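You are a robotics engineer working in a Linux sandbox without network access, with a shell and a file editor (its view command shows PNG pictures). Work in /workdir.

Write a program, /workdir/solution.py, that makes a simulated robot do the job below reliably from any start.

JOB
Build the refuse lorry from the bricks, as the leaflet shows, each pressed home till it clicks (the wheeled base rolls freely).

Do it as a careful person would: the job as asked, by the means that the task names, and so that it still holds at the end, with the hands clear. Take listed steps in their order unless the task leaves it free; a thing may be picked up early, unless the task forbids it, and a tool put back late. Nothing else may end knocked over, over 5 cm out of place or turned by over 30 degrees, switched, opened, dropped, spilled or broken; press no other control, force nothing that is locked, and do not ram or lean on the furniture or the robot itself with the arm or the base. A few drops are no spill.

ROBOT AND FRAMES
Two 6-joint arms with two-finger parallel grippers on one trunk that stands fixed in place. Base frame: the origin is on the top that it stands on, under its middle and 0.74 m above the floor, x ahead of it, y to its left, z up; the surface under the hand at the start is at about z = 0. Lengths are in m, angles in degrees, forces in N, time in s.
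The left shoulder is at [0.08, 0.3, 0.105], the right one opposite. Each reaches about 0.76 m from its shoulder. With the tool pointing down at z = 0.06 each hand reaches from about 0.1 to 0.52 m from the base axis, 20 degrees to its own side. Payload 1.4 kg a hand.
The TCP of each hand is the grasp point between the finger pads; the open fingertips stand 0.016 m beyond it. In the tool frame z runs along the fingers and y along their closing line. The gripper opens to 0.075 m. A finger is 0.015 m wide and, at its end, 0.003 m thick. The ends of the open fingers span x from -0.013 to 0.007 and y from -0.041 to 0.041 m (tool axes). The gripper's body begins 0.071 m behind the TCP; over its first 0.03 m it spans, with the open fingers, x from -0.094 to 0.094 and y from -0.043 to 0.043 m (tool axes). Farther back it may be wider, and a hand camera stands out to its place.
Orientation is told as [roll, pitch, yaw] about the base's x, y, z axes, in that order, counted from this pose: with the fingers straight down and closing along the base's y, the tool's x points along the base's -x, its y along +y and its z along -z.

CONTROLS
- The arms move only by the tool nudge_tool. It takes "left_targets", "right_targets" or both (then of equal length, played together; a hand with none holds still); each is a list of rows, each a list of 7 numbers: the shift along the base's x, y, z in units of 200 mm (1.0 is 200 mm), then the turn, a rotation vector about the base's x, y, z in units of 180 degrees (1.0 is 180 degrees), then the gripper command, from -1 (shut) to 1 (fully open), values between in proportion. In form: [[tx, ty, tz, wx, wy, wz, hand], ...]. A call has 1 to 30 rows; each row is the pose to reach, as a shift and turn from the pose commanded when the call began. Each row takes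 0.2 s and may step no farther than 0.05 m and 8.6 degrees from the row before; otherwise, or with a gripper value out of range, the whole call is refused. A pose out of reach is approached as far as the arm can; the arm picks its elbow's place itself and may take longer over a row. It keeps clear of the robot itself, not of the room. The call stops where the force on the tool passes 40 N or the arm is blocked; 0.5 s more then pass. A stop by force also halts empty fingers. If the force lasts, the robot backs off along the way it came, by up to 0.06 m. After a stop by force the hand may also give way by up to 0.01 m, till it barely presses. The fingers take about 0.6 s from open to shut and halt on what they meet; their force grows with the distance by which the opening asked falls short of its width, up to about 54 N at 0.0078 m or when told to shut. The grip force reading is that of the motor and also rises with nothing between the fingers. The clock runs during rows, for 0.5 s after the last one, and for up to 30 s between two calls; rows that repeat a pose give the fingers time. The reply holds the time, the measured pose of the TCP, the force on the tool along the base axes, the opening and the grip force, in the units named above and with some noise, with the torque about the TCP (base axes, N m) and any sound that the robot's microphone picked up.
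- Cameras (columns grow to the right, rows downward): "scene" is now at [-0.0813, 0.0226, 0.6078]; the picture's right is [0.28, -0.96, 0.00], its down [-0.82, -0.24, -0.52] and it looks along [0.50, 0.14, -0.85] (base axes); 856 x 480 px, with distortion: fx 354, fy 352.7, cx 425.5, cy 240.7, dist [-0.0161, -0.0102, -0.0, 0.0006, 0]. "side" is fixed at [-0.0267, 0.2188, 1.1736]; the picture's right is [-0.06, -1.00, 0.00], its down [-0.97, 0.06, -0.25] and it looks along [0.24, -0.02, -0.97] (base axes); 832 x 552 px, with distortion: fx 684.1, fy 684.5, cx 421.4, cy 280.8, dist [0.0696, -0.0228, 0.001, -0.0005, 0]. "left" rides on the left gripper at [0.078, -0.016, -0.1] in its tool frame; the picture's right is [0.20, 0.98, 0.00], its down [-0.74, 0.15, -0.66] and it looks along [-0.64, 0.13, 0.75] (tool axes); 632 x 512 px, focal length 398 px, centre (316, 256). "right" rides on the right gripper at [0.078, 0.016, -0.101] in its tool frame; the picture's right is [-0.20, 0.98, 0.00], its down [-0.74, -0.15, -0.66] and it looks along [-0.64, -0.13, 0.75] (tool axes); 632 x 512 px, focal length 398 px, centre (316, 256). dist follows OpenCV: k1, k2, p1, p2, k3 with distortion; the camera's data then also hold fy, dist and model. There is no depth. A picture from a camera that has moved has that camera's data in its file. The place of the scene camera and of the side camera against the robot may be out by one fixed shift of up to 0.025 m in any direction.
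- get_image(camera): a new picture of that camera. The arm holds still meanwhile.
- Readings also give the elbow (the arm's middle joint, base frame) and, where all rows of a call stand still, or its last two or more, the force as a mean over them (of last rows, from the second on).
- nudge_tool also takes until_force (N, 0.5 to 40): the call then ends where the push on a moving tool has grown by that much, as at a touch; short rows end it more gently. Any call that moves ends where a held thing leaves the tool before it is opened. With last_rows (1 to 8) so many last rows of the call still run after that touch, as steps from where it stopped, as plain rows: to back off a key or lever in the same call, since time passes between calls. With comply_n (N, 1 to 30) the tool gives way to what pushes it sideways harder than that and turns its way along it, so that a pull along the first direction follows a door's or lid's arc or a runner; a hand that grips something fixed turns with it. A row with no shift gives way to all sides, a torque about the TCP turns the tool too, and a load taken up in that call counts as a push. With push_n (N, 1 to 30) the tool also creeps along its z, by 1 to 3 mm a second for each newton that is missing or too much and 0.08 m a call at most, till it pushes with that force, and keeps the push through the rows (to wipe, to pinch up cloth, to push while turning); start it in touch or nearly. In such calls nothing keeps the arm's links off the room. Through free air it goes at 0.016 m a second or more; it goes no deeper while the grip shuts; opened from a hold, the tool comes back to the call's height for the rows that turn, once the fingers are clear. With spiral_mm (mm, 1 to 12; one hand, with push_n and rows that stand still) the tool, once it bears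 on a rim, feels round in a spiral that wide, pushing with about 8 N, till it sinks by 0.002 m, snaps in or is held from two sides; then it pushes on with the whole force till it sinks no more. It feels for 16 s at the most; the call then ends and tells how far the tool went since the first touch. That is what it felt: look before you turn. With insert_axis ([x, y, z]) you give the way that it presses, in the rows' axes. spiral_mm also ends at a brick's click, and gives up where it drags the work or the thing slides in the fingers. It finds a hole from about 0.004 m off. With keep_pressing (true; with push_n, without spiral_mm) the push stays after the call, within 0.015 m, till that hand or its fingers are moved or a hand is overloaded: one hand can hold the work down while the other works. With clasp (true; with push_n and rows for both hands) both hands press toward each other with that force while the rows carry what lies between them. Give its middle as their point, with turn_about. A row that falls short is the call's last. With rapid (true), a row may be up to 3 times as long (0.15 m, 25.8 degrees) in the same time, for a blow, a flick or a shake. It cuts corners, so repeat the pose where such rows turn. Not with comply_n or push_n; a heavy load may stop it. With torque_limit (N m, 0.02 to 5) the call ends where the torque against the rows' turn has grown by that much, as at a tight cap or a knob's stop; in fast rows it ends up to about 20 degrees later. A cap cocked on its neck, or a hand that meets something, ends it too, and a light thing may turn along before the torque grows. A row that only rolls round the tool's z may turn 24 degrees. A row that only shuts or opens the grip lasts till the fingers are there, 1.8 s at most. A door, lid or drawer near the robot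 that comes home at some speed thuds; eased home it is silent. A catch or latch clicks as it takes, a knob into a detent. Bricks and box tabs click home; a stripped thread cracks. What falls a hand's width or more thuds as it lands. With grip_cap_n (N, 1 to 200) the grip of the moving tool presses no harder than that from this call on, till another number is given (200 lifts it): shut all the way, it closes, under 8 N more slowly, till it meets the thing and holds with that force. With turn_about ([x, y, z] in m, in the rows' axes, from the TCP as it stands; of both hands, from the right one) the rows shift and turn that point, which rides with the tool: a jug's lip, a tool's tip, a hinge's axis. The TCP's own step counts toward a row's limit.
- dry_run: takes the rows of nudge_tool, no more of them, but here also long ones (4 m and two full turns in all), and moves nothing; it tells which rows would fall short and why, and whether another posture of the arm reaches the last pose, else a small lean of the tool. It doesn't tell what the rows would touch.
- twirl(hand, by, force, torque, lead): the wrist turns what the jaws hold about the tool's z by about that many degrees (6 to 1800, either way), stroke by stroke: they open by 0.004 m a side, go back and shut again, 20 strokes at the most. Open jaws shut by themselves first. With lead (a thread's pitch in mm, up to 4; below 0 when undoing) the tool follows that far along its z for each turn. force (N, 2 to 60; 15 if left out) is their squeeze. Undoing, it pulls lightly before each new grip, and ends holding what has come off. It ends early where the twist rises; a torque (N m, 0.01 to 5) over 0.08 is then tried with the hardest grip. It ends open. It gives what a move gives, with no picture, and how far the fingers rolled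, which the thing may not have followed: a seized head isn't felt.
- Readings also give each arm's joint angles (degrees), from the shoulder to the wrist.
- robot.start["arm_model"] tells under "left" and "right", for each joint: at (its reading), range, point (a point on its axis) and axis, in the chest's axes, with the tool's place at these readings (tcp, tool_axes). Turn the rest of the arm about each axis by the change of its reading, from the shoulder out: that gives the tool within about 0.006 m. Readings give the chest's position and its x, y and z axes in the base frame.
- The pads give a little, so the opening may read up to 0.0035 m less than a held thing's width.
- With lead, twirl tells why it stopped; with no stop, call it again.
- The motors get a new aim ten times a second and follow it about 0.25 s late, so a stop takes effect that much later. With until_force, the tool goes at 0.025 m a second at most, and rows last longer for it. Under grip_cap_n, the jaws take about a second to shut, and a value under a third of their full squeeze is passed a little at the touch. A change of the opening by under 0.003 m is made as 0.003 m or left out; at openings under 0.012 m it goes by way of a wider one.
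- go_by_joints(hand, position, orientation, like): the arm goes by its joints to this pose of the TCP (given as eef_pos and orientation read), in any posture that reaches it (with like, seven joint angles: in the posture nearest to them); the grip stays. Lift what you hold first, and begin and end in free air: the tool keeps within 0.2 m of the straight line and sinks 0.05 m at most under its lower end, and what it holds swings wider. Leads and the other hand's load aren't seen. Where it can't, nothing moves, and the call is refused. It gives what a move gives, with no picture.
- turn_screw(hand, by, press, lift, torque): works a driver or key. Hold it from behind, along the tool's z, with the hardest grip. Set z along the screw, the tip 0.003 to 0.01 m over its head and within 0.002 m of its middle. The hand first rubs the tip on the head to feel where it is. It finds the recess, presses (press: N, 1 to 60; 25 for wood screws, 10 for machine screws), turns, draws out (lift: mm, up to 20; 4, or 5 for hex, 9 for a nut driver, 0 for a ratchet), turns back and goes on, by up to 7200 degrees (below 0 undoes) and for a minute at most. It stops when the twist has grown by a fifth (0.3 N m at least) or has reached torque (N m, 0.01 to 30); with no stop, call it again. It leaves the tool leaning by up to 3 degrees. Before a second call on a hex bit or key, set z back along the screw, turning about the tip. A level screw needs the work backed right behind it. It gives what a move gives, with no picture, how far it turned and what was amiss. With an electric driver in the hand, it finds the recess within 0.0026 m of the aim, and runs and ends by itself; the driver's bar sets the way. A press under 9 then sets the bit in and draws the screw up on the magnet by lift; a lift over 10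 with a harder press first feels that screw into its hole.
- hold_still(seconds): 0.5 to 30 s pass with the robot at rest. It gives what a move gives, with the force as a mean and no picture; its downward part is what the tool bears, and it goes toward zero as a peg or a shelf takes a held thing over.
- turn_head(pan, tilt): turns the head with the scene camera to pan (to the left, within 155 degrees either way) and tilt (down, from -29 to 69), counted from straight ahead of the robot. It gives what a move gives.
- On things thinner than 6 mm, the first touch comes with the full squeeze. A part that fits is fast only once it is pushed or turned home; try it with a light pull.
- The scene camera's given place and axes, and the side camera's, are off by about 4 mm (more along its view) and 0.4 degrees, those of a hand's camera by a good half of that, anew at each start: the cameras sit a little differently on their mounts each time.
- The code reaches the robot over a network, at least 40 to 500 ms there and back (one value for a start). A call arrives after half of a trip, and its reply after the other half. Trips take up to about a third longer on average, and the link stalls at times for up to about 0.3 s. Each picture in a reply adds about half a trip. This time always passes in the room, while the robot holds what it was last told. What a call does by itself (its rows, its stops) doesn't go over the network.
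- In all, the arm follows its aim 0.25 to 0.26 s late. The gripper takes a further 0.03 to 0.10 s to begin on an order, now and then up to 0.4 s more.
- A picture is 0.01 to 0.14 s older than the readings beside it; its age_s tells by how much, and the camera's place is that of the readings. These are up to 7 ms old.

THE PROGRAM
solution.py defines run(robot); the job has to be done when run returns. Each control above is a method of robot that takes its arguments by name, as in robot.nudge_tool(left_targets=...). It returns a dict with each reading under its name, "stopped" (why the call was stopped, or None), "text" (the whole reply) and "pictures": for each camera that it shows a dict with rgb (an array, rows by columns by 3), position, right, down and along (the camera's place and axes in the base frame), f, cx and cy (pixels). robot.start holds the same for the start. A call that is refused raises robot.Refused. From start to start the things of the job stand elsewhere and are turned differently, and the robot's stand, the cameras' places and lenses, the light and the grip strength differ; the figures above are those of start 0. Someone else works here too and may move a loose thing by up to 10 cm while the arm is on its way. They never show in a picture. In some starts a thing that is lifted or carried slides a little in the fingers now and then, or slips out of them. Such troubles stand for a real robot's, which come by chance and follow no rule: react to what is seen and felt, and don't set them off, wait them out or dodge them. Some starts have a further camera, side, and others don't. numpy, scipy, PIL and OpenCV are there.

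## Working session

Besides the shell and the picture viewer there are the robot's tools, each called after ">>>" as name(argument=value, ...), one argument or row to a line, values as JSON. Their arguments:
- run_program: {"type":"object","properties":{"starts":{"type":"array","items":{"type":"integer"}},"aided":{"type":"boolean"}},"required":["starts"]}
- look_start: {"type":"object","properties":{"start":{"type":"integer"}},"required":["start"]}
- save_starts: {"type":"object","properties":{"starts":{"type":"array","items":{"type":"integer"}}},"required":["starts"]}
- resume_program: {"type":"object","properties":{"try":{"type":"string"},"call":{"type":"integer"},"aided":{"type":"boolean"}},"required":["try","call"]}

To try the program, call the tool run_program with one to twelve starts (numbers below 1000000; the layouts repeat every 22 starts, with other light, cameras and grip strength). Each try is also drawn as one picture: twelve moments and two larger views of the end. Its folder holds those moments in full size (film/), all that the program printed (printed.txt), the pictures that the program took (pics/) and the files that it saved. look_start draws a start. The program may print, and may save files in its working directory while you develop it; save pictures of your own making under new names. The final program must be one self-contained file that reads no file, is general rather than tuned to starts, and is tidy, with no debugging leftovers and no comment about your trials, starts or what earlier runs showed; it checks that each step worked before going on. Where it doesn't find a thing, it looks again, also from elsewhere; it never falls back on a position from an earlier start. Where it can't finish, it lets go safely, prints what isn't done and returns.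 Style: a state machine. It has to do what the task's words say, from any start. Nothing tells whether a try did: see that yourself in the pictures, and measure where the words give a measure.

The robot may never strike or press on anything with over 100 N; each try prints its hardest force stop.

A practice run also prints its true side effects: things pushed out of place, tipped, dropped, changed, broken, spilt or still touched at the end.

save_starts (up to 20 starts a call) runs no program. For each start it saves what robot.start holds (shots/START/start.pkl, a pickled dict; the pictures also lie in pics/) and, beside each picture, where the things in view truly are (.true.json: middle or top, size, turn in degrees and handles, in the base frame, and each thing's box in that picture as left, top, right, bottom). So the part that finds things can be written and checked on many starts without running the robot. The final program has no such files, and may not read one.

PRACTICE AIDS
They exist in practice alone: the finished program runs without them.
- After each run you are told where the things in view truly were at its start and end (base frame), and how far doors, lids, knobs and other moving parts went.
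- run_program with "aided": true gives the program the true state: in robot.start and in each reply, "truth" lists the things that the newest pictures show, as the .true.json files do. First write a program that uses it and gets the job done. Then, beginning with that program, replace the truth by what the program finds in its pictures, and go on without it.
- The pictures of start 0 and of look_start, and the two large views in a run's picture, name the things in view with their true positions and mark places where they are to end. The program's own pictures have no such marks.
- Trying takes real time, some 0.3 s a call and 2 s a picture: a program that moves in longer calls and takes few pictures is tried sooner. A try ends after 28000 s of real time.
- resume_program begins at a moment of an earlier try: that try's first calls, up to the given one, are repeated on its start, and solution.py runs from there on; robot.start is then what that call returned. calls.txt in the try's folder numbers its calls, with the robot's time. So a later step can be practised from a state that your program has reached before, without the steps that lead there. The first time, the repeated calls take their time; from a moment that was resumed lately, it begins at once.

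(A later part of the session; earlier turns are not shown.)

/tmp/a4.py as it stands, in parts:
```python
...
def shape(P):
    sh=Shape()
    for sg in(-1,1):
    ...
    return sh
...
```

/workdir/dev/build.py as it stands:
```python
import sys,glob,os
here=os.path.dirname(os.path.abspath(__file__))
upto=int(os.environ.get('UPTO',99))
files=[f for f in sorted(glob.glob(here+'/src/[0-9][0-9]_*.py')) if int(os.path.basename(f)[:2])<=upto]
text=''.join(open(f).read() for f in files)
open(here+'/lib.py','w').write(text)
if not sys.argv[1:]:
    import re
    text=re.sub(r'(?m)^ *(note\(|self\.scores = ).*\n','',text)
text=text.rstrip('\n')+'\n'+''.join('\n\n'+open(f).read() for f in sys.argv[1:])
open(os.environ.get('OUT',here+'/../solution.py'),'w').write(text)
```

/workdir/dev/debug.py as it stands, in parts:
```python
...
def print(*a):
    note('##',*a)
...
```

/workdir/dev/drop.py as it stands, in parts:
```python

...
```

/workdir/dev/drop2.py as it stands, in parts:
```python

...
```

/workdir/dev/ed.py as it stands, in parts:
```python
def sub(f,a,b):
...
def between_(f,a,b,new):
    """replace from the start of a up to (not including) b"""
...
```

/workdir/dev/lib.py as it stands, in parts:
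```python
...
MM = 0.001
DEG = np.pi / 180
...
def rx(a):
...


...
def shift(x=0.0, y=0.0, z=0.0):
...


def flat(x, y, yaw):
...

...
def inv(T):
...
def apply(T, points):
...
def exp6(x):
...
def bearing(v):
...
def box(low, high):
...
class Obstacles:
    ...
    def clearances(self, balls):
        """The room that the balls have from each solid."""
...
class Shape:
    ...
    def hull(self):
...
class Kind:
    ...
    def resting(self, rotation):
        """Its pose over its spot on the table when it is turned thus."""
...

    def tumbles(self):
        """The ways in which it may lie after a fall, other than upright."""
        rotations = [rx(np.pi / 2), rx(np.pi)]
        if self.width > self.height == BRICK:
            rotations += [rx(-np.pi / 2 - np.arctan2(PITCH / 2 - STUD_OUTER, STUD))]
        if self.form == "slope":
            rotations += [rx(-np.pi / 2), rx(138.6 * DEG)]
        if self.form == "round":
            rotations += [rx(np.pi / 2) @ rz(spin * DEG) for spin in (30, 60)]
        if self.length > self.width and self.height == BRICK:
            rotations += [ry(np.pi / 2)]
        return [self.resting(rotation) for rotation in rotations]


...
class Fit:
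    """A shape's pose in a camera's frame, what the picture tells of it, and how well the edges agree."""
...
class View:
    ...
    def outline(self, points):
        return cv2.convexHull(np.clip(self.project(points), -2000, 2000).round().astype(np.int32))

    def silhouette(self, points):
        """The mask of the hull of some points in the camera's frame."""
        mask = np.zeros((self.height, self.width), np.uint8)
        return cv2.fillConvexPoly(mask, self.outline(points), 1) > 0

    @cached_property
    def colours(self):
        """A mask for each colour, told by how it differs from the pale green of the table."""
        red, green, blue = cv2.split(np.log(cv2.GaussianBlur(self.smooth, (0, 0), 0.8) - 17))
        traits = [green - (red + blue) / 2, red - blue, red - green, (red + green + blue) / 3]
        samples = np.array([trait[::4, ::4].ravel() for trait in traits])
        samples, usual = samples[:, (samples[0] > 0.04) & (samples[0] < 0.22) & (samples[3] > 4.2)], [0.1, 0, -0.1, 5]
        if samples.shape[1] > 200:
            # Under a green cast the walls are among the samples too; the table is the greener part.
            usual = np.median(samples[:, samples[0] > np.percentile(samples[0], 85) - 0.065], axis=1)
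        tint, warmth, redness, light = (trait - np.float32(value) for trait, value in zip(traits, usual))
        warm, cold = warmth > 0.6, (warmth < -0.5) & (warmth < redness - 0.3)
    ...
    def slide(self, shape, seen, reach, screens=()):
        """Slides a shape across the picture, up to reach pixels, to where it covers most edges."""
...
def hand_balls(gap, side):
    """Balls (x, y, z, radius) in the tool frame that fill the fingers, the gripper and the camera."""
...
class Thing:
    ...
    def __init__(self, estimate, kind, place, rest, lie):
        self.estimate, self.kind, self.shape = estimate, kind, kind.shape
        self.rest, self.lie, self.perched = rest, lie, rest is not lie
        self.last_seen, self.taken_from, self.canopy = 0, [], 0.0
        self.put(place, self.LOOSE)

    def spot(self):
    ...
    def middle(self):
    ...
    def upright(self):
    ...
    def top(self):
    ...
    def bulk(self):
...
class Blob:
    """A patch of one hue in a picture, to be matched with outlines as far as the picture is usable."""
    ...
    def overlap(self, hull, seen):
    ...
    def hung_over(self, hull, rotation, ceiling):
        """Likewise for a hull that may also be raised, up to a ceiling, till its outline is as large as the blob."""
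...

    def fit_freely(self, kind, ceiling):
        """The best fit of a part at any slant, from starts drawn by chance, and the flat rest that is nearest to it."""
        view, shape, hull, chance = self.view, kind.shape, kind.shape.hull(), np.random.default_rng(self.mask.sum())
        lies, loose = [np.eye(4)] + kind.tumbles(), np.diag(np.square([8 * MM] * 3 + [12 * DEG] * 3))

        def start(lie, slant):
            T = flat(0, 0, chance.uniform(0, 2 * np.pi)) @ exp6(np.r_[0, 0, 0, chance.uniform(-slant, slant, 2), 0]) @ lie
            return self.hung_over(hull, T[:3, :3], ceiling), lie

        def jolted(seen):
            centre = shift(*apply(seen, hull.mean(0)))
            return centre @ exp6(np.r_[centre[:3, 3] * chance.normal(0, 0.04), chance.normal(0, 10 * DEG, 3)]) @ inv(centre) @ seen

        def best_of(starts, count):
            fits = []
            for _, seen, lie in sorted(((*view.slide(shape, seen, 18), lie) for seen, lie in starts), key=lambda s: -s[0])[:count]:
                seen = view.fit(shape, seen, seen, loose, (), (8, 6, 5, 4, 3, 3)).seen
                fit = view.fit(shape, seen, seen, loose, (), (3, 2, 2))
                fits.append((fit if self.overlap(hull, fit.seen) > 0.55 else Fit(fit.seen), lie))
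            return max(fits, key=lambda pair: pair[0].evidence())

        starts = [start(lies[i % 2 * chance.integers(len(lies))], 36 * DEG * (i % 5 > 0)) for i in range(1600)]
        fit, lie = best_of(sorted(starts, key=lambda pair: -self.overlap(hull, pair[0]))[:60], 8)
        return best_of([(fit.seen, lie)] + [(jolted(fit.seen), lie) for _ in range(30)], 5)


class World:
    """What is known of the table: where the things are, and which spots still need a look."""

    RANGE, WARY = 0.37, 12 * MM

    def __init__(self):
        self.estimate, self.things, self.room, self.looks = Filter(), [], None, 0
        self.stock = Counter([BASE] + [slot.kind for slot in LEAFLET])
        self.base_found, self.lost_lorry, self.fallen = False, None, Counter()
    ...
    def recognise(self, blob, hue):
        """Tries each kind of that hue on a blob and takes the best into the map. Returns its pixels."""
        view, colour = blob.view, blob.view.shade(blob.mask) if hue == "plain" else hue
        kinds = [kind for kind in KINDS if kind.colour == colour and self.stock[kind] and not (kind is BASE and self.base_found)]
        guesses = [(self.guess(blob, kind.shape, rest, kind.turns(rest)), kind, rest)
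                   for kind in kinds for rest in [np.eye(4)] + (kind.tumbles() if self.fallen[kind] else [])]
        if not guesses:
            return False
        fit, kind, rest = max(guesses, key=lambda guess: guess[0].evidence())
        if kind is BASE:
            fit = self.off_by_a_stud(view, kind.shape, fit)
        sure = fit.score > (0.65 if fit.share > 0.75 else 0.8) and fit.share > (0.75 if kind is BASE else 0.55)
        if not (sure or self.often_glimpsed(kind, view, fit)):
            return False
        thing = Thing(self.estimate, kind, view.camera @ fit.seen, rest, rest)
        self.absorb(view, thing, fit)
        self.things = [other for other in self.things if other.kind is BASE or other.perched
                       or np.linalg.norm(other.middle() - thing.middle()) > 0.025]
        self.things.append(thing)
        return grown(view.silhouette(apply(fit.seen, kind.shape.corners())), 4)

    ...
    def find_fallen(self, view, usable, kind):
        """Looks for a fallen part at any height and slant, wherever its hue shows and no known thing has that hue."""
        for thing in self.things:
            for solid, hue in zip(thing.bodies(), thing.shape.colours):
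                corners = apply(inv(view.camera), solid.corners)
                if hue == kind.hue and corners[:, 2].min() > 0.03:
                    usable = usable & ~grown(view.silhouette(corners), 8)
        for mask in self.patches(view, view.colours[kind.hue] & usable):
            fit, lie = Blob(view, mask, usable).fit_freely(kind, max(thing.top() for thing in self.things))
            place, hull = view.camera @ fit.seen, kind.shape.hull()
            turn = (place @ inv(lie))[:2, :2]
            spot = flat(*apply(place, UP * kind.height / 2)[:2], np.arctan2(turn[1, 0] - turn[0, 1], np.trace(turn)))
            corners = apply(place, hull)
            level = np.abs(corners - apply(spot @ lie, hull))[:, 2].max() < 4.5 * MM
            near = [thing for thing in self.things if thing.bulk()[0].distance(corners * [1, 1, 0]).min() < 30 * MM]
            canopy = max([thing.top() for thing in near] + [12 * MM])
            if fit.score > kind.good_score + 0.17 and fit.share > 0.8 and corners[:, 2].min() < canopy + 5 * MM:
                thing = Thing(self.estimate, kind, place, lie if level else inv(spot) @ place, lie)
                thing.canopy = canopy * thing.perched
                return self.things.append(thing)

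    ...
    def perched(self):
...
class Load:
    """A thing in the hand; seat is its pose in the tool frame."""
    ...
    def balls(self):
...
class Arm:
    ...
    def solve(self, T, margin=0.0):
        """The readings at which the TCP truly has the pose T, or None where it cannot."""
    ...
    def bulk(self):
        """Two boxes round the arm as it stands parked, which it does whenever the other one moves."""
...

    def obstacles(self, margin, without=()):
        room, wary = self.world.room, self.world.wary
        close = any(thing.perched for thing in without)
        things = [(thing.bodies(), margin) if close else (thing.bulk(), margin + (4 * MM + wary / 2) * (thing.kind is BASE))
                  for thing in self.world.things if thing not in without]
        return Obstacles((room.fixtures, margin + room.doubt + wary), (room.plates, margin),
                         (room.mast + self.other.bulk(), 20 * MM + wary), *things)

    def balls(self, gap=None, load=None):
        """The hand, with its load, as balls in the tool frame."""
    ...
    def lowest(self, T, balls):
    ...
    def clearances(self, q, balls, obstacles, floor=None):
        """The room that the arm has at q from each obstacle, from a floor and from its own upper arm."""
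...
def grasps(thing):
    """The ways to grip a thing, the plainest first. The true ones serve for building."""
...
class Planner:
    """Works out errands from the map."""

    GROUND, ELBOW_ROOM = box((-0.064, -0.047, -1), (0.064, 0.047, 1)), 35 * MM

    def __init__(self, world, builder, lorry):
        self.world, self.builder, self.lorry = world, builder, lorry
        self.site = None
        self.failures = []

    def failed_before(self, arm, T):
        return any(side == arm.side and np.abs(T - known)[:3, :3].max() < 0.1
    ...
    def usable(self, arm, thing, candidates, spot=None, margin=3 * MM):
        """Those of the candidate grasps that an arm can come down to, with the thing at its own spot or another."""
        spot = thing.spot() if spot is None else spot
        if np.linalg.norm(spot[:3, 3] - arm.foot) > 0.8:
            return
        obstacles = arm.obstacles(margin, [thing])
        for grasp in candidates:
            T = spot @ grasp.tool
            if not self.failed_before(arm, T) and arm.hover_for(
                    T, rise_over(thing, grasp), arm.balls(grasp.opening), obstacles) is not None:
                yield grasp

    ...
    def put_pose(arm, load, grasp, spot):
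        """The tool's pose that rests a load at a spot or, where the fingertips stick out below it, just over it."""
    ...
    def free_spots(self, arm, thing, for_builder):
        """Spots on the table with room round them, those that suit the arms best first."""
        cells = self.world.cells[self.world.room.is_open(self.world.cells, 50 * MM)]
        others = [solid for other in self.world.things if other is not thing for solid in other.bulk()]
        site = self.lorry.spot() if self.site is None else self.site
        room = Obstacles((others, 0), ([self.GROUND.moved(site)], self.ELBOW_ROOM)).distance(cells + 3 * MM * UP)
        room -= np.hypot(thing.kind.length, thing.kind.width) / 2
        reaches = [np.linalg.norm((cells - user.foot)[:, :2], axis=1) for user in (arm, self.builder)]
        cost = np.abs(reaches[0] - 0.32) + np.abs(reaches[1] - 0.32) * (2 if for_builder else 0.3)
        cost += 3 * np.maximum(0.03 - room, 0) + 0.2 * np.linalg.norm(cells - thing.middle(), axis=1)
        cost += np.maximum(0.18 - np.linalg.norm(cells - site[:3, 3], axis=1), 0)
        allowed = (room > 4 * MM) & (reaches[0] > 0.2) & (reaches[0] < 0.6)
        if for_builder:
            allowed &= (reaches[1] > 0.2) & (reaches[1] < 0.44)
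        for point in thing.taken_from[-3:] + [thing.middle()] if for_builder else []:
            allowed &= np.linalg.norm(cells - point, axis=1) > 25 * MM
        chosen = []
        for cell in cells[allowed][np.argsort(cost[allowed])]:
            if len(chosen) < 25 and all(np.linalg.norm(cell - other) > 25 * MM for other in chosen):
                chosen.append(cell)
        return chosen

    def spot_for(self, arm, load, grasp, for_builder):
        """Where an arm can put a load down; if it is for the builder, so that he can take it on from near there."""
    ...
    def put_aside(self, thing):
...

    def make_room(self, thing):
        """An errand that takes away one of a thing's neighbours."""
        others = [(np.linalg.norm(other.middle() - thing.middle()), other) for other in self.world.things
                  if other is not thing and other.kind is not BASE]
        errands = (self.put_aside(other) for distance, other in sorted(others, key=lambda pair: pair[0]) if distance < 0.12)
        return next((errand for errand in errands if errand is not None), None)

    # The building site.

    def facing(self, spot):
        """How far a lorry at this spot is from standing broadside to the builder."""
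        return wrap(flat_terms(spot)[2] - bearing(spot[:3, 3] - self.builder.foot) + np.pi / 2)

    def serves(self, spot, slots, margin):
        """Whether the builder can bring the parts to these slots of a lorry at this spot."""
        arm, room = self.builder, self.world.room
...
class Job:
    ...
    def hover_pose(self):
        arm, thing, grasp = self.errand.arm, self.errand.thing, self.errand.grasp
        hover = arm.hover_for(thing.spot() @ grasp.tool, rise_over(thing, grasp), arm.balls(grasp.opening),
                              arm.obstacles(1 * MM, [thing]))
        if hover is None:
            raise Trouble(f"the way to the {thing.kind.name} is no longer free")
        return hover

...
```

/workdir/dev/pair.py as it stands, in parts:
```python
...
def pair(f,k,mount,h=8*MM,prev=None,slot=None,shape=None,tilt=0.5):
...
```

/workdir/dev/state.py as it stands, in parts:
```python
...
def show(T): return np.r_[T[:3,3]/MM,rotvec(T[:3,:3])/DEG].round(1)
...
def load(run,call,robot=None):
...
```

View /workdir/dev/t.png

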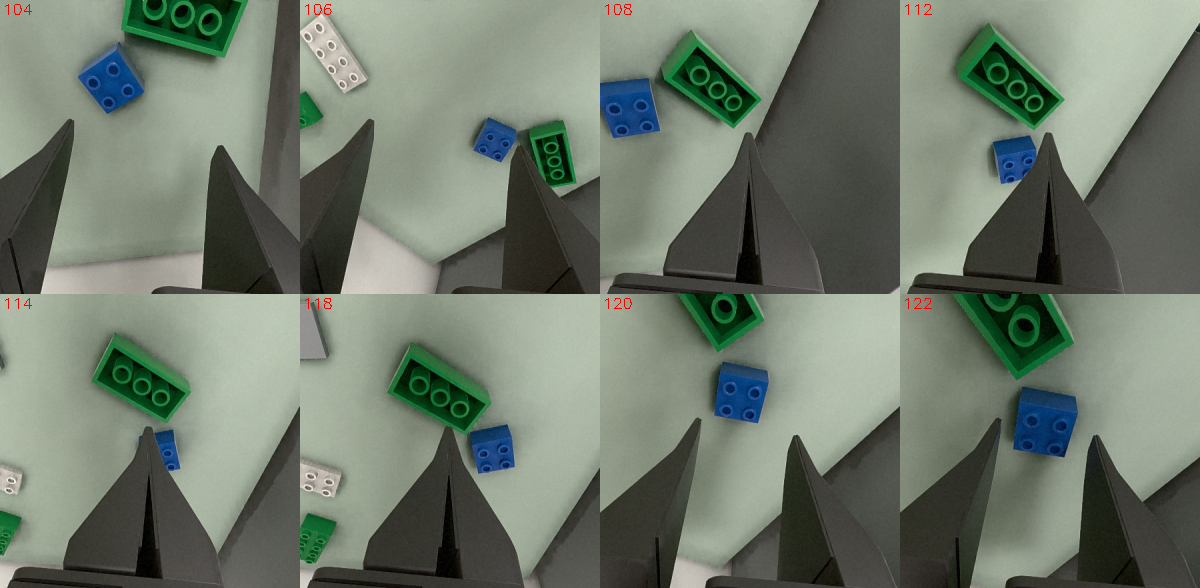

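```bash
cd /workdir && export OMP_NUM_THREADS=1 && cat > /tmp/f.py <<'E'
import sys;sys.path.insert(0,'/workdir/dev')
from state import *
name,j=load('053_start234',342);p=j.planner
t=j.world.perched()[0];print(show(t.rest),show(t.lie),apply(t.rest,t.shape.hull())[:,2].min(),t.canopy,t.middle())
arm=j.arms[0]
for g in grasps(t)[:8]:
    T=t.spot()@g.tool;q=arm.solve(T,2*DEG);c=None if q is None else arm.clearances(q,arm.balls(g.opening),arm.obstacles(3*MM,[t]),-MM)
    print(g.width,round(g.tips,4),show(T),None if q is None else (c.min().round(4),c.argmin(),len(c)))
G=list(p.usable(arm,t,grasps(t)));print(len(G))
for g in G[:4]: print(g.width,show(g.tool),p.spot_for(arm,Load(t,inv(g.tool)@t.rest),g,False))
name,j=load('053_start232',614);e=j.errand;arm=e.arm;p=j.planner
goal=p.put_pose(arm,arm.load,e.grasp,e.spot);q=arm.solve(goal,2*DEG);B=arm.balls(e.grasp.opening);O=arm.obstacles(3*MM);c=arm.clearances(q,B,O,-MM);print(c[-8:])
print([(t.kind.name,t.middle().round(2)) for t in j.world.things][-3:])
print(arm.lowest(goal,arm.load.balls()),arm.lowest(goal,hand_balls(e.grasp.opening,arm.side)))
for cell in p.free_spots(arm,e.thing,False)[:6]:
    heading = bearing((e.grasp.rest @ inv(arm.load.seat))[:3, 1]);spot = flat(*cell[:2], bearing(cell - arm.foot) + (90 + 0) * DEG - heading)
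    T=p.put_pose(arm,arm.load,e.grasp,spot);q=arm.solve(T,2*DEG);print(cell,None if q is None else (q/DEG,arm.clearances(q,B,arm.obstacles(8*MM),-MM).min()))
print(p.spot_for(arm,arm.load,e.grasp,False))
E
python3 /tmp/f.py
```

```text
[  -0.    -0.1   24.1 -179.6   -0.1   -0.1] [  -0.    -7.5   24.3 -128.3   -0.    -0. ] 0.0005092119699873915 0.0235 [0.11 0.56 0.  ]
0.064 0.0087 [ 107.6  564.2   18.7   71.4 -112.    34.4] None
0.064 0.0087 [107.6 564.2  18.7 119.6  76.3 -57.4] None
0.064 0.0083 [ 107.3  563.5   20.9   75.6 -118.6   30.1] None
0.064 0.0083 [ 108.5  566.    17.5   67.2 -105.4   38.4] None
0.064 0.0083 [108.5 566.   17.5 113.3  72.3 -64.5] None
0.064 0.0083 [107.3 563.5  20.9 125.6  80.1 -49.8] None
0.064 0.008 [ 106.9  562.6   22.9   79.7 -125.    25.5] None
0.064 0.008 [109.2 567.6  16.1  62.9 -98.7  42. ] None
2
0.064 [  -0.    -6.5   34.6  121.4 -121.3   12.1] None
0.064 [  -0.    -8.2   35.3  125.7 -125.6    3.7] None
[ 0.09  0.07  0.04 -0.01 -0.    0.    0.15  0.34]
[('orange 1x4 brick', array([0.43, 0.12, 0.  ])), ('window frame', array([0.24, 0.14, 0.  ])), ('wheeled base', array([ 0.3 , -0.12,  0.  ]))]
0.00024999999999998634 0.00011745010248163067
[ 0.19 -0.    0.  ] (array([ 68.69,  46.72, -20.72,  -7.78,  -0.37,   1.1 ]), np.float64(-0.011296394064898747))
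[ 0.16 -0.    0.  ] (array([ 73.75,  44.27, -16.54,  -9.61,  -0.34,   1.03]), np.float64(-0.008406319696629895))
[0.13 0.01 0.  ] (array([ 79.65,  46.16, -20.07,  -8.06,  -0.36,   1.04]), np.float64(-0.025543521900271968))
[0.1  0.03 0.  ] (array([ 85.22,  49.03, -25.4 ,  -5.68,  -0.39,   1.07]), np.float64(-0.045080838837868994))
[ 0.33 -0.48  0.  ] (array([-34.68,  43.45, -13.28, -11.07,  -2.49,   3.04]), np.float64(0.0011179781609453121))
[ 0.3  -0.51  0.  ] (array([-42.52,  42.42, -11.56, -11.8 ,  -2.7 ,   3.22]), np.float64(0.0011179765978112507))
[[-0.99  0.11  0.    0.19]
 [-0.11 -0.99  0.   -0.  ]
 [ 0.    0.    1.    0.  ]
 [ 0.    0.    0.    1.  ]]
```

```bash
cd /workdir && export OMP_NUM_THREADS=1 && python3 - <<'E'
import sys;sys.path.insert(0,'dev')
from ed import *
W='dev/src/46_world.py'
between_(W,'    def fit_freely(self, kind, ceiling):','class World:','''    def fit_freely(self, kind, ceiling):
        """The best fit of a part at any slant, from starts drawn by chance."""
        view, shape, hull, chance = self.view, kind.shape, kind.shape.hull(), np.random.default_rng(self.mask.sum())
        loose = np.diag(np.square([8 * MM] * 3 + [12 * DEG] * 3))

        def start(lie, slant):
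            T = flat(0, 0, chance.uniform(0, 2 * np.pi)) @ exp6(np.r_[0, 0, 0, chance.uniform(-slant, slant, 2), 0]) @ lie
            return self.hung_over(hull, T[:3, :3], ceiling)

        def jolted(seen):
            centre = shift(*apply(seen, hull.mean(0)))
            jolt = exp6(np.r_[centre[:3, 3] * chance.normal(0, 0.04), chance.normal(0, 10 * DEG, 3)])
            return centre @ jolt @ inv(centre) @ seen

        def best_of(starts, count):
            fits = []
            for _, seen in sorted((view.slide(shape, seen, 18) for seen in starts), key=lambda s: -s[0])[:count]:
                seen = view.fit(shape, seen, seen, loose, (), (8, 6, 5, 4, 3, 3)).seen
                fit = view.fit(shape, seen, seen, loose, (), (3, 2, 2))
                fits.append(fit if self.overlap(hull, fit.seen) > 0.55 else Fit(fit.seen))
            return max(fits, key=Fit.evidence)

        starts = [start(kind.lies[i % 2 * chance.integers(len(kind.lies))], 36 * DEG * (i % 5 > 0)) for i in range(1600)]
        fit = best_of(sorted(starts, key=lambda seen: -self.overlap(hull, seen))[:60], 8)
        return best_of([fit.seen] + [jolted(fit.seen) for _ in range(30)], 5)


''')
sub(W,'''            fit, lie = Blob(view, mask, usable).fit_freely(kind, max(thing.top() for thing in self.things))
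            place, hull = view.camera @ fit.seen, kind.shape.hull()
''','''            fit = Blob(view, mask, usable).fit_freely(kind, max(thing.top() for thing in self.things))
            (place, lie), hull = kind.nearest_lie(view.camera @ fit.seen), kind.shape.hull()
''')
sub(W,'''for kind in kinds for rest in [np.eye(4)] + (kind.tumbles() if self.fallen[kind] else [])]''','''for kind in kinds for rest in kind.lies[:None if self.fallen[kind] else 1]]''')
P='dev/src/20_parts.py'
sub(P,'''    def tumbles(self):
        """The ways in which it may lie after a fall, other than upright."""
        rotations = [rx(np.pi / 2), rx(np.pi)]''','''    @cached_property
    def lies(self):
        """The ways in which it may lie on the table: upright, or else as after a fall."""
        rotations = [rx(np.pi / 2), rx(np.pi)]''')
sub(P,'''        return [self.resting(rotation) for rotation in rotations]
''','''        return [np.eye(4)] + [self.resting(rotation) for rotation in rotations]

    def nearest_lie(self, place):
        """The way of lying that is most like a pose, and that pose turned by the part's symmetry to match it."""
        places = [place @ flat(0, 0, turn) for turn in np.arange(0, 2 * np.pi - 0.1, self.period)]
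        return max(itertools.product(places, self.lies), key=lambda pair: pair[0][2, :3] @ pair[1][2, :3])
''')
sub(W,'''        self.last_seen, self.taken_from, self.canopy = 0, [], 0.0
''','''        self.last_seen, self.canopy = 0, 0.0
        self.taken_from, self.hinders = [], []
''')
A='dev/src/50_arm.py'
sub(A,'''    def obstacles(self, margin, without=()):
        room, wary = self.world.room, self.world.wary
        close = any(thing.perched for thing in without)
''','''    def obstacles(self, margin, without=(), close=False):
        """What the arm has to keep clear of. For work close among things their true bodies count, not their bulk."""
        room, wary = self.world.room, self.world.wary
''')
L='dev/src/70_plans.py'
sub(L,"obstacles = arm.obstacles(margin, [thing])","obstacles = arm.obstacles(margin, [thing], thing.perched)")
sub('dev/src/80_job.py',"arm.obstacles(1 * MM, [thing]))","arm.obstacles(1 * MM, [thing], thing.perched))")
sub(L,'''        chosen = []
        for cell in cells[allowed]''','''        for other in thing.hinders:
            allowed &= np.linalg.norm(cells - other.middle(), axis=1) > self.NEAR
        chosen = []
        for cell in cells[allowed]''')
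between_(L,'''        others = [(np.linalg.norm(other.middle() - thing.middle()), other)''','''    # The building site.''','''        for other in sorted(self.world.things, key=lambda other: np.linalg.norm(other.middle() - thing.middle())):
            if other not in (thing, self.lorry) and np.linalg.norm(other.middle() - thing.middle()) < self.NEAR:
                other.hinders = [thing]
                errand = self.put_aside(other)
                if errand is not None:
                    return errand
        return None

''')
sub(L,"GROUND, ELBOW_ROOM = box((-0.064, -0.047, -1), (0.064, 0.047, 1)), 35 * MM","GROUND, ELBOW_ROOM, NEAR = box((-0.064, -0.047, -1), (0.064, 0.047, 1)), 35 * MM, 0.12")
E
grep -n "tumbles" -r dev/src dev/*.py | grep -v "solution_\|lib.py"; OUT=/tmp/x.py python3 dev/build.py; cat dev/state.py; for s in 230 231 233 235; do echo == $s; grep "DROP\|> reach\|##" runs/053_start$s/notes.txt | grep -v "test drop\|has fallen" | sed -E 's/> reach [0-9]+/>/; s/  +/ /g; s/ two-by//; s/to \[.*/to/' | cut -c1-90 | head -60; done | awk '{printf "%s\n",$0}' | grep -v "Step" | head -150
```

```text
dev/bench.py:69:            best=max(((np.trace((rz(a)@x[:3,:3]@rz(b)).T@R),a,x) for x in [np.eye(4)]+e.thing.kind.tumbles() for a in np.arange(0,360,3)*DEG for b in np.arange(0,6.2,e.thing.kind.period)),key=lambda z:z[0])
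dev/bench.py:86:            t=w.things[i];r=t.kind.tumbles();r=r[rng.integers(len(r))];w.things[i]=Thing(w.estimate,t.kind,t.spot()@r,r)
dev/perch.py:22:    ray,area=spot(blob);sink=-(view.camera[:3,:3]@ray)[2];lies=[np.eye(4)]+kind.tumbles()
"""load a saved Job state offline: from state import *; name,j=load('039_start35',637)"""
import sys,os,pickle,gzip;sys.path.insert(0,os.path.dirname(__file__))
import lib;from lib import *
np.set_printoptions(precision=2,suppress=True,linewidth=200)
lib.note=print
def show(T): return np.r_[T[:3,3]/MM,rotvec(T[:3,:3])/DEG].round(1)
lib.show=show
def load(run,call,robot=None):
    fixed=KINDS+LEAFLET+[k.shape for k in KINDS]
    class U(pickle.Unpickler):
        def persistent_load(s,p): return robot if p=='robot' else fixed[p]
        def find_class(s,m,n): return getattr(lib,n) if m in('lorry_mod','solution','__main__') else super().find_class(m,n)
    name,j=U(gzip.open(f'/workdir/runs/{run}/state_{call}.pkl','rb')).load()
    for t in j.world.things+[j.lorry]+([j.errand.thing] if j.errand else []):
        if not hasattr(t,'lie'): t.lie,t.perched,t.canopy=t.rest,False,0.0
    j.lorry.shape=lorry_shape(len(j.built()));j.planner.lorry=j.lorry
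    return name,j
== 230
[62] > left orange 1x4 brick [ 0.36 0.41 60.76] tilt 0 w 0.064 to
[76] > left wheeled base [ 0.37 0.08 177.11] tilt 0 w 0.064 to
[92] > left green 2x4 brick [ 0.32 0.22 19.92] tilt 0 w 0.064 to None
[103] ## DROP 0 on green 2x4 brick [0.19 0.03]
[107] > left green 2x4 brick [ 0.18 0.04 27.69] PERCHED tilt 20 w 0.064 to
[123] > left green 2x4 brick [ 0.06 0.52 123.92] tilt 0 w 0.064 to None
[151] > left green 2x4 brick [ 0.31 0.11 -128.08] tilt 0 w 0.064 to None
[161] ## DROP 1 on green 2x4 brick [0.22 0.03]
[165] > left green 2x4 brick [ 0.21 0.03 64.92] tilt 8 w 0.064 to
[168] ## reach: the green 2x4 brick is not where it was
[172] > left green 2x4 brick [ 0.21 0.03 -102.33] PERCHED tilt 0 w 0.064 to
[188] > left green 2x4 brick [ 0.22 0.02 165.66] PERCHED tilt 24 w 0.032 to
[191] ## reach: the green 2x4 brick is not where it was
[194] > left green 2x4 brick [ 0.3 0.09 48.18] tilt 0 w 0.064 to None
[223] > right black plate [ 0.16 -0.31 88.67] tilt 24 w 0.032 to
[227] ## reach: the right arm has no free way
[230] > right black plate [ 0.16 -0.31 88.67] tilt 32 w 0.032 to
[246] > left black plate [ 0.27 -0.05 140.91] tilt 0 w 0.064 to None
[256] ## DROP 2 on green 2x4 brick [0.2 0.04]
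[260] > left black plate [ 0.19 0.04 -33.75] PERCHED tilt 32 w 0.032 to
[276] > left black plate [ 0.31 0.11 142.18] tilt 0 w 0.064 to None
[302] > right black plate [ 0.32 -0.41 103.58] tilt 0 w 0.064 to
[317] > left black plate [ 0.26 -0.05 140.74] tilt 0 w 0.064 to None
[327] ## DROP 3 on white plate [0.32 0.28]
[331] > left black plate [ 0.32 0.27 -146.11] PERCHED tilt 15 w 0.064 to
[345] > left black plate [ 0.34 0.15 61.6 ] tilt 0 w 0.064 to None
[379] > right orange 2x4 brick [ 0.42 -0.08 80.44] tilt 8 w 0.064 to
[394] > left orange 2x4 brick [ 0.28 -0.02 142.27] tilt 0 w 0.064 to None
[404] ## DROP 4 on green 2x4 brick [0.22 0.04]
[408] > left orange 2x4 brick [ 0.22 0.04 33.26] PERCHED tilt 1 w 0.064 to
[422] > left orange 2x4 brick [ 0.31 0.11 -128. ] tilt 0 w 0.064 to None
[453] > left white plate [ 0.41 0.25 76.6 ] tilt 0 w 0.064 to None
[462] ## DROP 5 on green 2x4 brick [0.23 0.05]
[466] > left white plate [ 0.23 0.07 176.55] PERCHED tilt 34 w 0.064 to
[481] > left white plate [ 0.31 0.11 -128.12] tilt 0 w 0.064 to None
[508] > left white plate [ 0.32 0.3 -8.45] tilt 0 w 0.032 to
[522] > left white plate [ 0.37 0.23 -13.77] tilt 0 w 0.064 to None
[531] ## DROP 6 on green 2x4 brick [0.21 0.02]
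[535] > left white plate [ 0.21 0.02 16.15] PERCHED tilt 0 w 0.064 to
[549] > left white plate [ 0.31 0.11 52.13] tilt 0 w 0.064 to None
[577] > left green 2x4 brick [ 0.21 0.03 62.09] tilt 0 w 0.064 to None
== 231
[52] > left wheeled base [ 0.36 0.23 -73.18] tilt 0 w 0.064 to
[66] > left green 2x4 brick [ 0.49 0.25 46.76] tilt 8 w 0.032 to
[81] > left green 2x4 brick [ 0.32 0.48 33.77] tilt 0 w 0.064 to None
[93] ## DROP 0 on white plate [0.42 0.42]
[97] > left green 2x4 brick [ 0.42 0.42 74.46] PERCHED tilt 1 w 0.064 to
[111] > left green 2x4 brick [ 0.32 0.48 124.02] tilt 0 w 0.064 to None
[147] > left green 2x4 brick [ 0.15 0.07 63.7 ] tilt 8 w 0.032 to
[163] > left green 2x4 brick [ 0.2 0.02 116.77] tilt 0 w 0.064 to None
[173] ## DROP 1 on orange 1x4 brick [0.12 0.65]
[177] > left green 2x4 brick [ 0.1 0.66 130.64] PERCHED tilt 7 w 0.032 to
[193] > left green 2x4 brick [ 0.16 0.43 125.36] tilt 0 w 0.032 to
[209] > left green 2x4 brick [ 0.32 0.48 34.59] tilt 0 w 0.064 to None
[249] > left black plate [0.33 0.06 7.26] tilt 0 w 0.064 to None
[258] ## DROP 2 on orange 1x4 brick [0.14 0.66]
[262] > left black plate [ 0.13 0.68 128.04] PERCHED tilt 14 w 0.032 to
[277] > left black plate [ 0.19 0.58 65.56] tilt 0 w 0.064 to None
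[306] > right black plate [ 0.38 -0.01 1.4 ] tilt 0 w 0.064 to
[322] > left black plate [ 0.18 -0. -20.93] tilt 0 w 0.064 to None
[336] ## DROP 3 on orange 1x4 brick [0.13 0.64]
[409] > left black plate [ 0.11 0.65 -114.81] PERCHED tilt 21 w 0.064 to
[425] > left black plate [ 0.19 0.58 -24.33] tilt 0 w 0.064 to None
[452] > right orange 2x4 brick [ 0.48 -0.02 40.3 ] tilt 16 w 0.032 to
[468] > left orange 2x4 brick [ 0.17 -0. 128.83] tilt 0 w 0.064 to None
[481] ## DROP 4 on white plate [0.39 0.4 ]
[485] > left orange 2x4 brick [ 0.4 0.4 114.92] PERCHED tilt 0 w 0.064 to
[499] > left orange 2x4 brick [ 0.32 0.48 -55.88] tilt 0 w 0.064 to None
[525] > left white plate [ 0.41 0.42 31.78] tilt 0 w 0.064 to None
[537] ## DROP 5 on orange 1x4 brick [0.13 0.64]
[541] > left white plate [ 0.13 0.64 -32.17] PERCHED tilt 1 w 0.064 to
[555] > left white plate [ 0.19 0.58 -24.37] tilt 0 w 0.064 to None
[593] > left white plate [ 0.27 0.68 93.95] tilt 0 w 0.064 to None
[602] ## DROP 6 on orange 1x4 brick [0.14 0.66]
[606] > left white plate [ 0.16 0.65 -158.16] PERCHED tilt 29 w 0.064 to
[622] > left white plate [ 0.2 0.58 -27.21] tilt 0 w 0.064 to None
[654] > right green 2x4 brick [ 0.4 -0.12 70.63] tilt 0 w 0.064 to
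[669] > left green 2x4 brick [ 0.17 -0. 158.71] tilt 0 w 0.064 to None
== 233
[60] > left wheeled base [ 0.33 0.24 -82.02] tilt 0 w 0.064 to
[75] > left green 2x4 brick [ 0.22 0.16 16.06] tilt 0 w 0.064 to None
[85] ## DROP 0 on yellow round brick [0.42 0.38]
[89] > left green 2x4 brick [ 0.19 0.59 152.42] tilt 0 w 0.064 to None
[119] > left green 2x4 brick [ 0.09 0.57 30.59] tilt 0 w 0.064 to None
[128] ## DROP 1 on grey tile [0.4 0.47]
[132] > left green 2x4 brick [ 0.41 0.47 152.5 ] PERCHED tilt 0 w 0.064 to
[146] > left green 2x4 brick [ 0.18 0.6 -20.73] tilt 0 w 0.064 to None
[181] > right black plate [ 0.43 -0.02 28.4 ] tilt 0 w 0.064 to
[196] > left black plate [ 0.24 0.01 -28.67] tilt 0 w 0.064 to None
[208] ## DROP 2 on green 2x4 brick [0.4 0.39]
[212] > left black plate [ 0.45 0.44 -3.56] PERCHED tilt 18 w 0.032 to
[226] > left black plate [ 0.18 0.6 68.83] tilt 40 w 0.064 to
[301] > left black plate [ 0.18 0.6 128.83] tilt 0 w 0.064 to
[316] > left black plate [ 0.15 0.61 -104.81] tilt 32 w 0.064 to
[330] > left black plate [ 0.12 0.62 170. ] tilt 0 w 0.064 to None
[359] > right black plate [ 0.38 -0.14 38.3 ] tilt 0 w 0.064 to
[374] > left black plate [ 0.23 0.01 -28.99] tilt 0 w 0.064 to None
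[385] ## DROP 3 on orange 1x4 brick [0.31 0.52]
[389] > left black plate [ 0.35 0.55 -85.8 ] tilt 40 w 0.064 to
[407] > left black plate [ 0.18 0.57 66.9 ] tilt 40 w 0.064 to
[421] > left black plate [ 0.18 0.6 68.92] tilt 0 w 0.064 to None
[451] > right orange 2x4 brick [ 0.35 -0.24 171.16] tilt 0 w 0.064 to
[467] > left orange 2x4 brick [ 0.24 0.01 -29.41] tilt 0 w 0.064 to None
[479] ## DROP 4 on grey tile [0.42 0.47]
[483] > left orange 2x4 brick [ 0.42 0.48 172.51] PERCHED tilt 0 w 0.064 to
[497] > left orange 2x4 brick [ 0.17 0.6 -20.4 ] tilt 0 w 0.064 to None
[526] > left white plate [ 0.25 0.4 166.62] tilt 0 w 0.064 to None
[537] ## DROP 5 on yellow round brick [0.44 0.38]
[541] > left white plate [ 0.44 0.38 139.35] PERCHED tilt 27 w 0.032 to
[548] ## grip: the fingers closed to 24 mm on the white plate
[552] > left white plate [ 0.44 0.38 134.29] PERCHED tilt 21 w 0.032 to
[566] > left white plate [ 0.17 0.6 69.26] tilt 0 w 0.064 to None
[605] > left white plate [ 0.59 0.62 90.76] tilt 40 w 0.064 to
[621] > left white plate [ 0.18 0.6 99.6 ] tilt 0 w 0.064 to None
[634] ## DROP 6 on orange 1x4 brick [0.28 0.54]
[638] > left white plate [ 0.26 0.53 -64.01] tilt 8 w 0.064 to
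[652] > left white plate [0.17 0.6 9.01] tilt 0 w 0.064 to None
[687] > left green 2x4 brick [ 0.4 0.38 -38.2 ] tilt 0 w 0.064 to
[701] > left green 2x4 brick [ 0.18 0.6 -20.22] tilt 40 w 0.064 to
[716] > left green 2x4 brick [ 0.18 0.6 -111.46] tilt 0 w 0.064 to None
== 235
[66] > right wheeled base [ 0.3 -0.12 -75.73] tilt 0 w 0.064 to
[69] > right wheeled base [ 0.29 -0.09 -75.77] tilt 0 w 0.064 to
[84] > right green 2x4 brick [ 0.35 -0.31 166.54] tilt 0 w 0.064 to None
[94] ## DROP 0 on orange 2x4 brick [ 0.28 -0.41]
[98] > right green 2x4 brick [ 0.28 -0.41 -152.55] PERCHED tilt 1 w 0.064 to
[113] > right green 2x4 brick [ 0.32 -0.48 55.79] tilt 0 w 0.064 to None
[160] > right green 2x4 brick [ 0.45 -0.18 95.41] tilt 16 w 0.064 to
[174] > right green 2x4 brick [ 0.38 -0.29 92.7 ] tilt 0 w 0.064 to None
[183] ## DROP 1 on orange 2x4 brick [ 0.27 -0.39]
[187] > right green 2x4 brick [ 0.24 -0.37 -137.57] tilt 40 w 0.064 to
[207] > right green 2x4 brick [ 0.25 -0.56 126.56] tilt 0 w 0.064 to None
[237] > right black plate [ 0.21 -0.24 8.46] tilt 0 w 0.064 to None
[249] ## DROP 2 on yellow tile [ 0.38 -0.18]
[253] > right black plate [ 0.39 -0.18 107.59] PERCHED tilt 6 w 0.064 to
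[268] > right black plate [ 0.38 -0.29 -87.68] tilt 0 w 0.064 to None
[295] > right black plate [ 0.46 -0.46 171.29] tilt 0 w 0.064 to None
[306] ## DROP 3 on yellow tile [ 0.37 -0.19]
[310] > right black plate [ 0.38 -0.19 -115.92] PERCHED tilt 1 w 0.064 to
[326] > right black plate [ 0.38 -0.28 92. ] tilt 0 w 0.064 to None
[385] > right orange 2x4 brick [ 0.29 -0.4 37.03] tilt 0 w 0.064 to None
[395] ## DROP 4 on yellow tile [ 0.38 -0.21]
[439] > right orange 2x4 brick [ 0.4 -0.2 -79.58] PERCHED tilt 5 w 0.064 to
[453] > right orange 2x4 brick [ 0.38 -0.28 93.06] tilt 0 w 0.064 to None
[495] > left white plate [ 0.11 -0.03 109.23] tilt 48 w 0.064 to
[514] > right white plate [ 0.14 0.01 166.74] tilt 0 w 0.064 to None
[527] ## DROP 5 on yellow tile [ 0.36 -0.18]
[531] > right white plate [ 0.36 -0.18 156.78] PERCHED tilt 8 w 0.032 to
[545] > right white plate [ 0.38 -0.29 2.55] tilt 0 w 0.064 to None
```

```bash
cd /workdir && export OMP_NUM_THREADS=1 && python3 - <<'E'
import sys;sys.path.insert(0,'dev')
from ed import *
sub('dev/state.py',"    j.lorry.shape=lorry_shape","        if not hasattr(t,'hinders'): t.hinders=[]\n    j.lorry.shape=lorry_shape")
E
python3 dev/perch2.py | cut -c1-120 | grep -v "FFFFF\|PPPPP gone \[\] z .* lean [01] " ; python3 dev/perch2.py l | cut -c1-120 | head -9
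python3 dev/build.py dev/debug.py dev/drop.py && rm -rf dev/src_053 && cp -r dev/src dev/src_054
```

```text
2 black plate on blue 2x2 b: -PPpp gone [] z 1 lean 57 right  w 0.064 tilt 35 roll 12 tips 16 0s
3 orange 1x4 b on window fra: FFFfF gone [] z 0 lean 90 left  w 0.064 tilt 48 roll 0 tips 9 0s
7 green 2x4 br on yellow rou: PPPPP gone [] z -0 lean 33 left  w 0.032 tilt 33 roll -0 tips 24 0s
8 blue 2x2 bri on grey tile: P gone [] z 6 lean 0 left  w 0.032 tilt 0 roll 0 tips 14 0s
9 blue 2x2 bri on window fra: FFFFf gone [] z 0 lean 180 left  w 0.032 tilt 16 roll 0 tips 9 0s
10 green 2x4 br on white plat: PPPPP gone [] z 0 lean 17 left  w 0.032 tilt 17 roll 7 tips 19 0s
11 white plate on orange 1x4: PPPPP gone [] z 0 lean 31 left  w 0.064 tilt 31 roll -19 tips 18 0s
13 green 2x4 br on green 2x4 : -PpPP gone [] z 0 lean 17 left  w 0.032 tilt 17 roll 7 tips 19 0s
18 orange 1x4 b on green 2x4 : -FFFF gone [] z 0 lean 90 left  w 0.064 tilt 0 roll 0 tips 9 0s
19 black plate on green slop: PPP gone [] z 0 lean 23 left  w 0.032 tilt 15 roll -1 tips 14 0s
21 orange 1x4 b on green 2x4 : PPPPP gone [] z 1 lean 33 left  w 0.016 tilt 9 roll 5 tips 13 0s
22 green 2x4 br on white plat: PPP gone [] z 1 lean 21 left  w 0.064 tilt 21 roll 0 tips 15 0s
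26 green 2x4 br on yellow til: PPPP gone [] z 1 lean 7 left  w 0.032 tilt 7 roll -0 tips 14 0s
0 green 2x4 br on lorry0: PPPpppp gone [] z 37 lean 0 left  w 0.064 tilt 0 roll -0 tips 46 0s
1 white plate on lorry5: ------- gone []
2 black plate on lorry2: ------- gone []
3 green 2x4 br on lorry8: ---F gone [] z 0 lean 90 left  w 0.0 tilt 15 roll 0 tips 32 0s
4 orange 1x4 b on lorry12: ---PPPP gone [] z 100 lean 2 left  w 0.016 tilt 16 roll 2 tips 109 0s
5 orange 2x4 b on lorry4: PPPpppp gone [] z 42 lean 1 left  w 0.064 tilt 1 roll 1 tips 51 0s
6 green 2x4 br on lorry7: F gone [] z 0 lean 180 left  w 0.064 tilt 48 roll 0 tips 9 0s
7 orange plate on lorry15: -F gone [] z 0 lean 0 left  w 0.064 tilt 8 roll 0 tips 2 0s
8 orange 2x4 b on lorry4: PPppppp gone [] z 55 lean 0 left  w 0.064 tilt 0 roll 0 tips 64 0s
```

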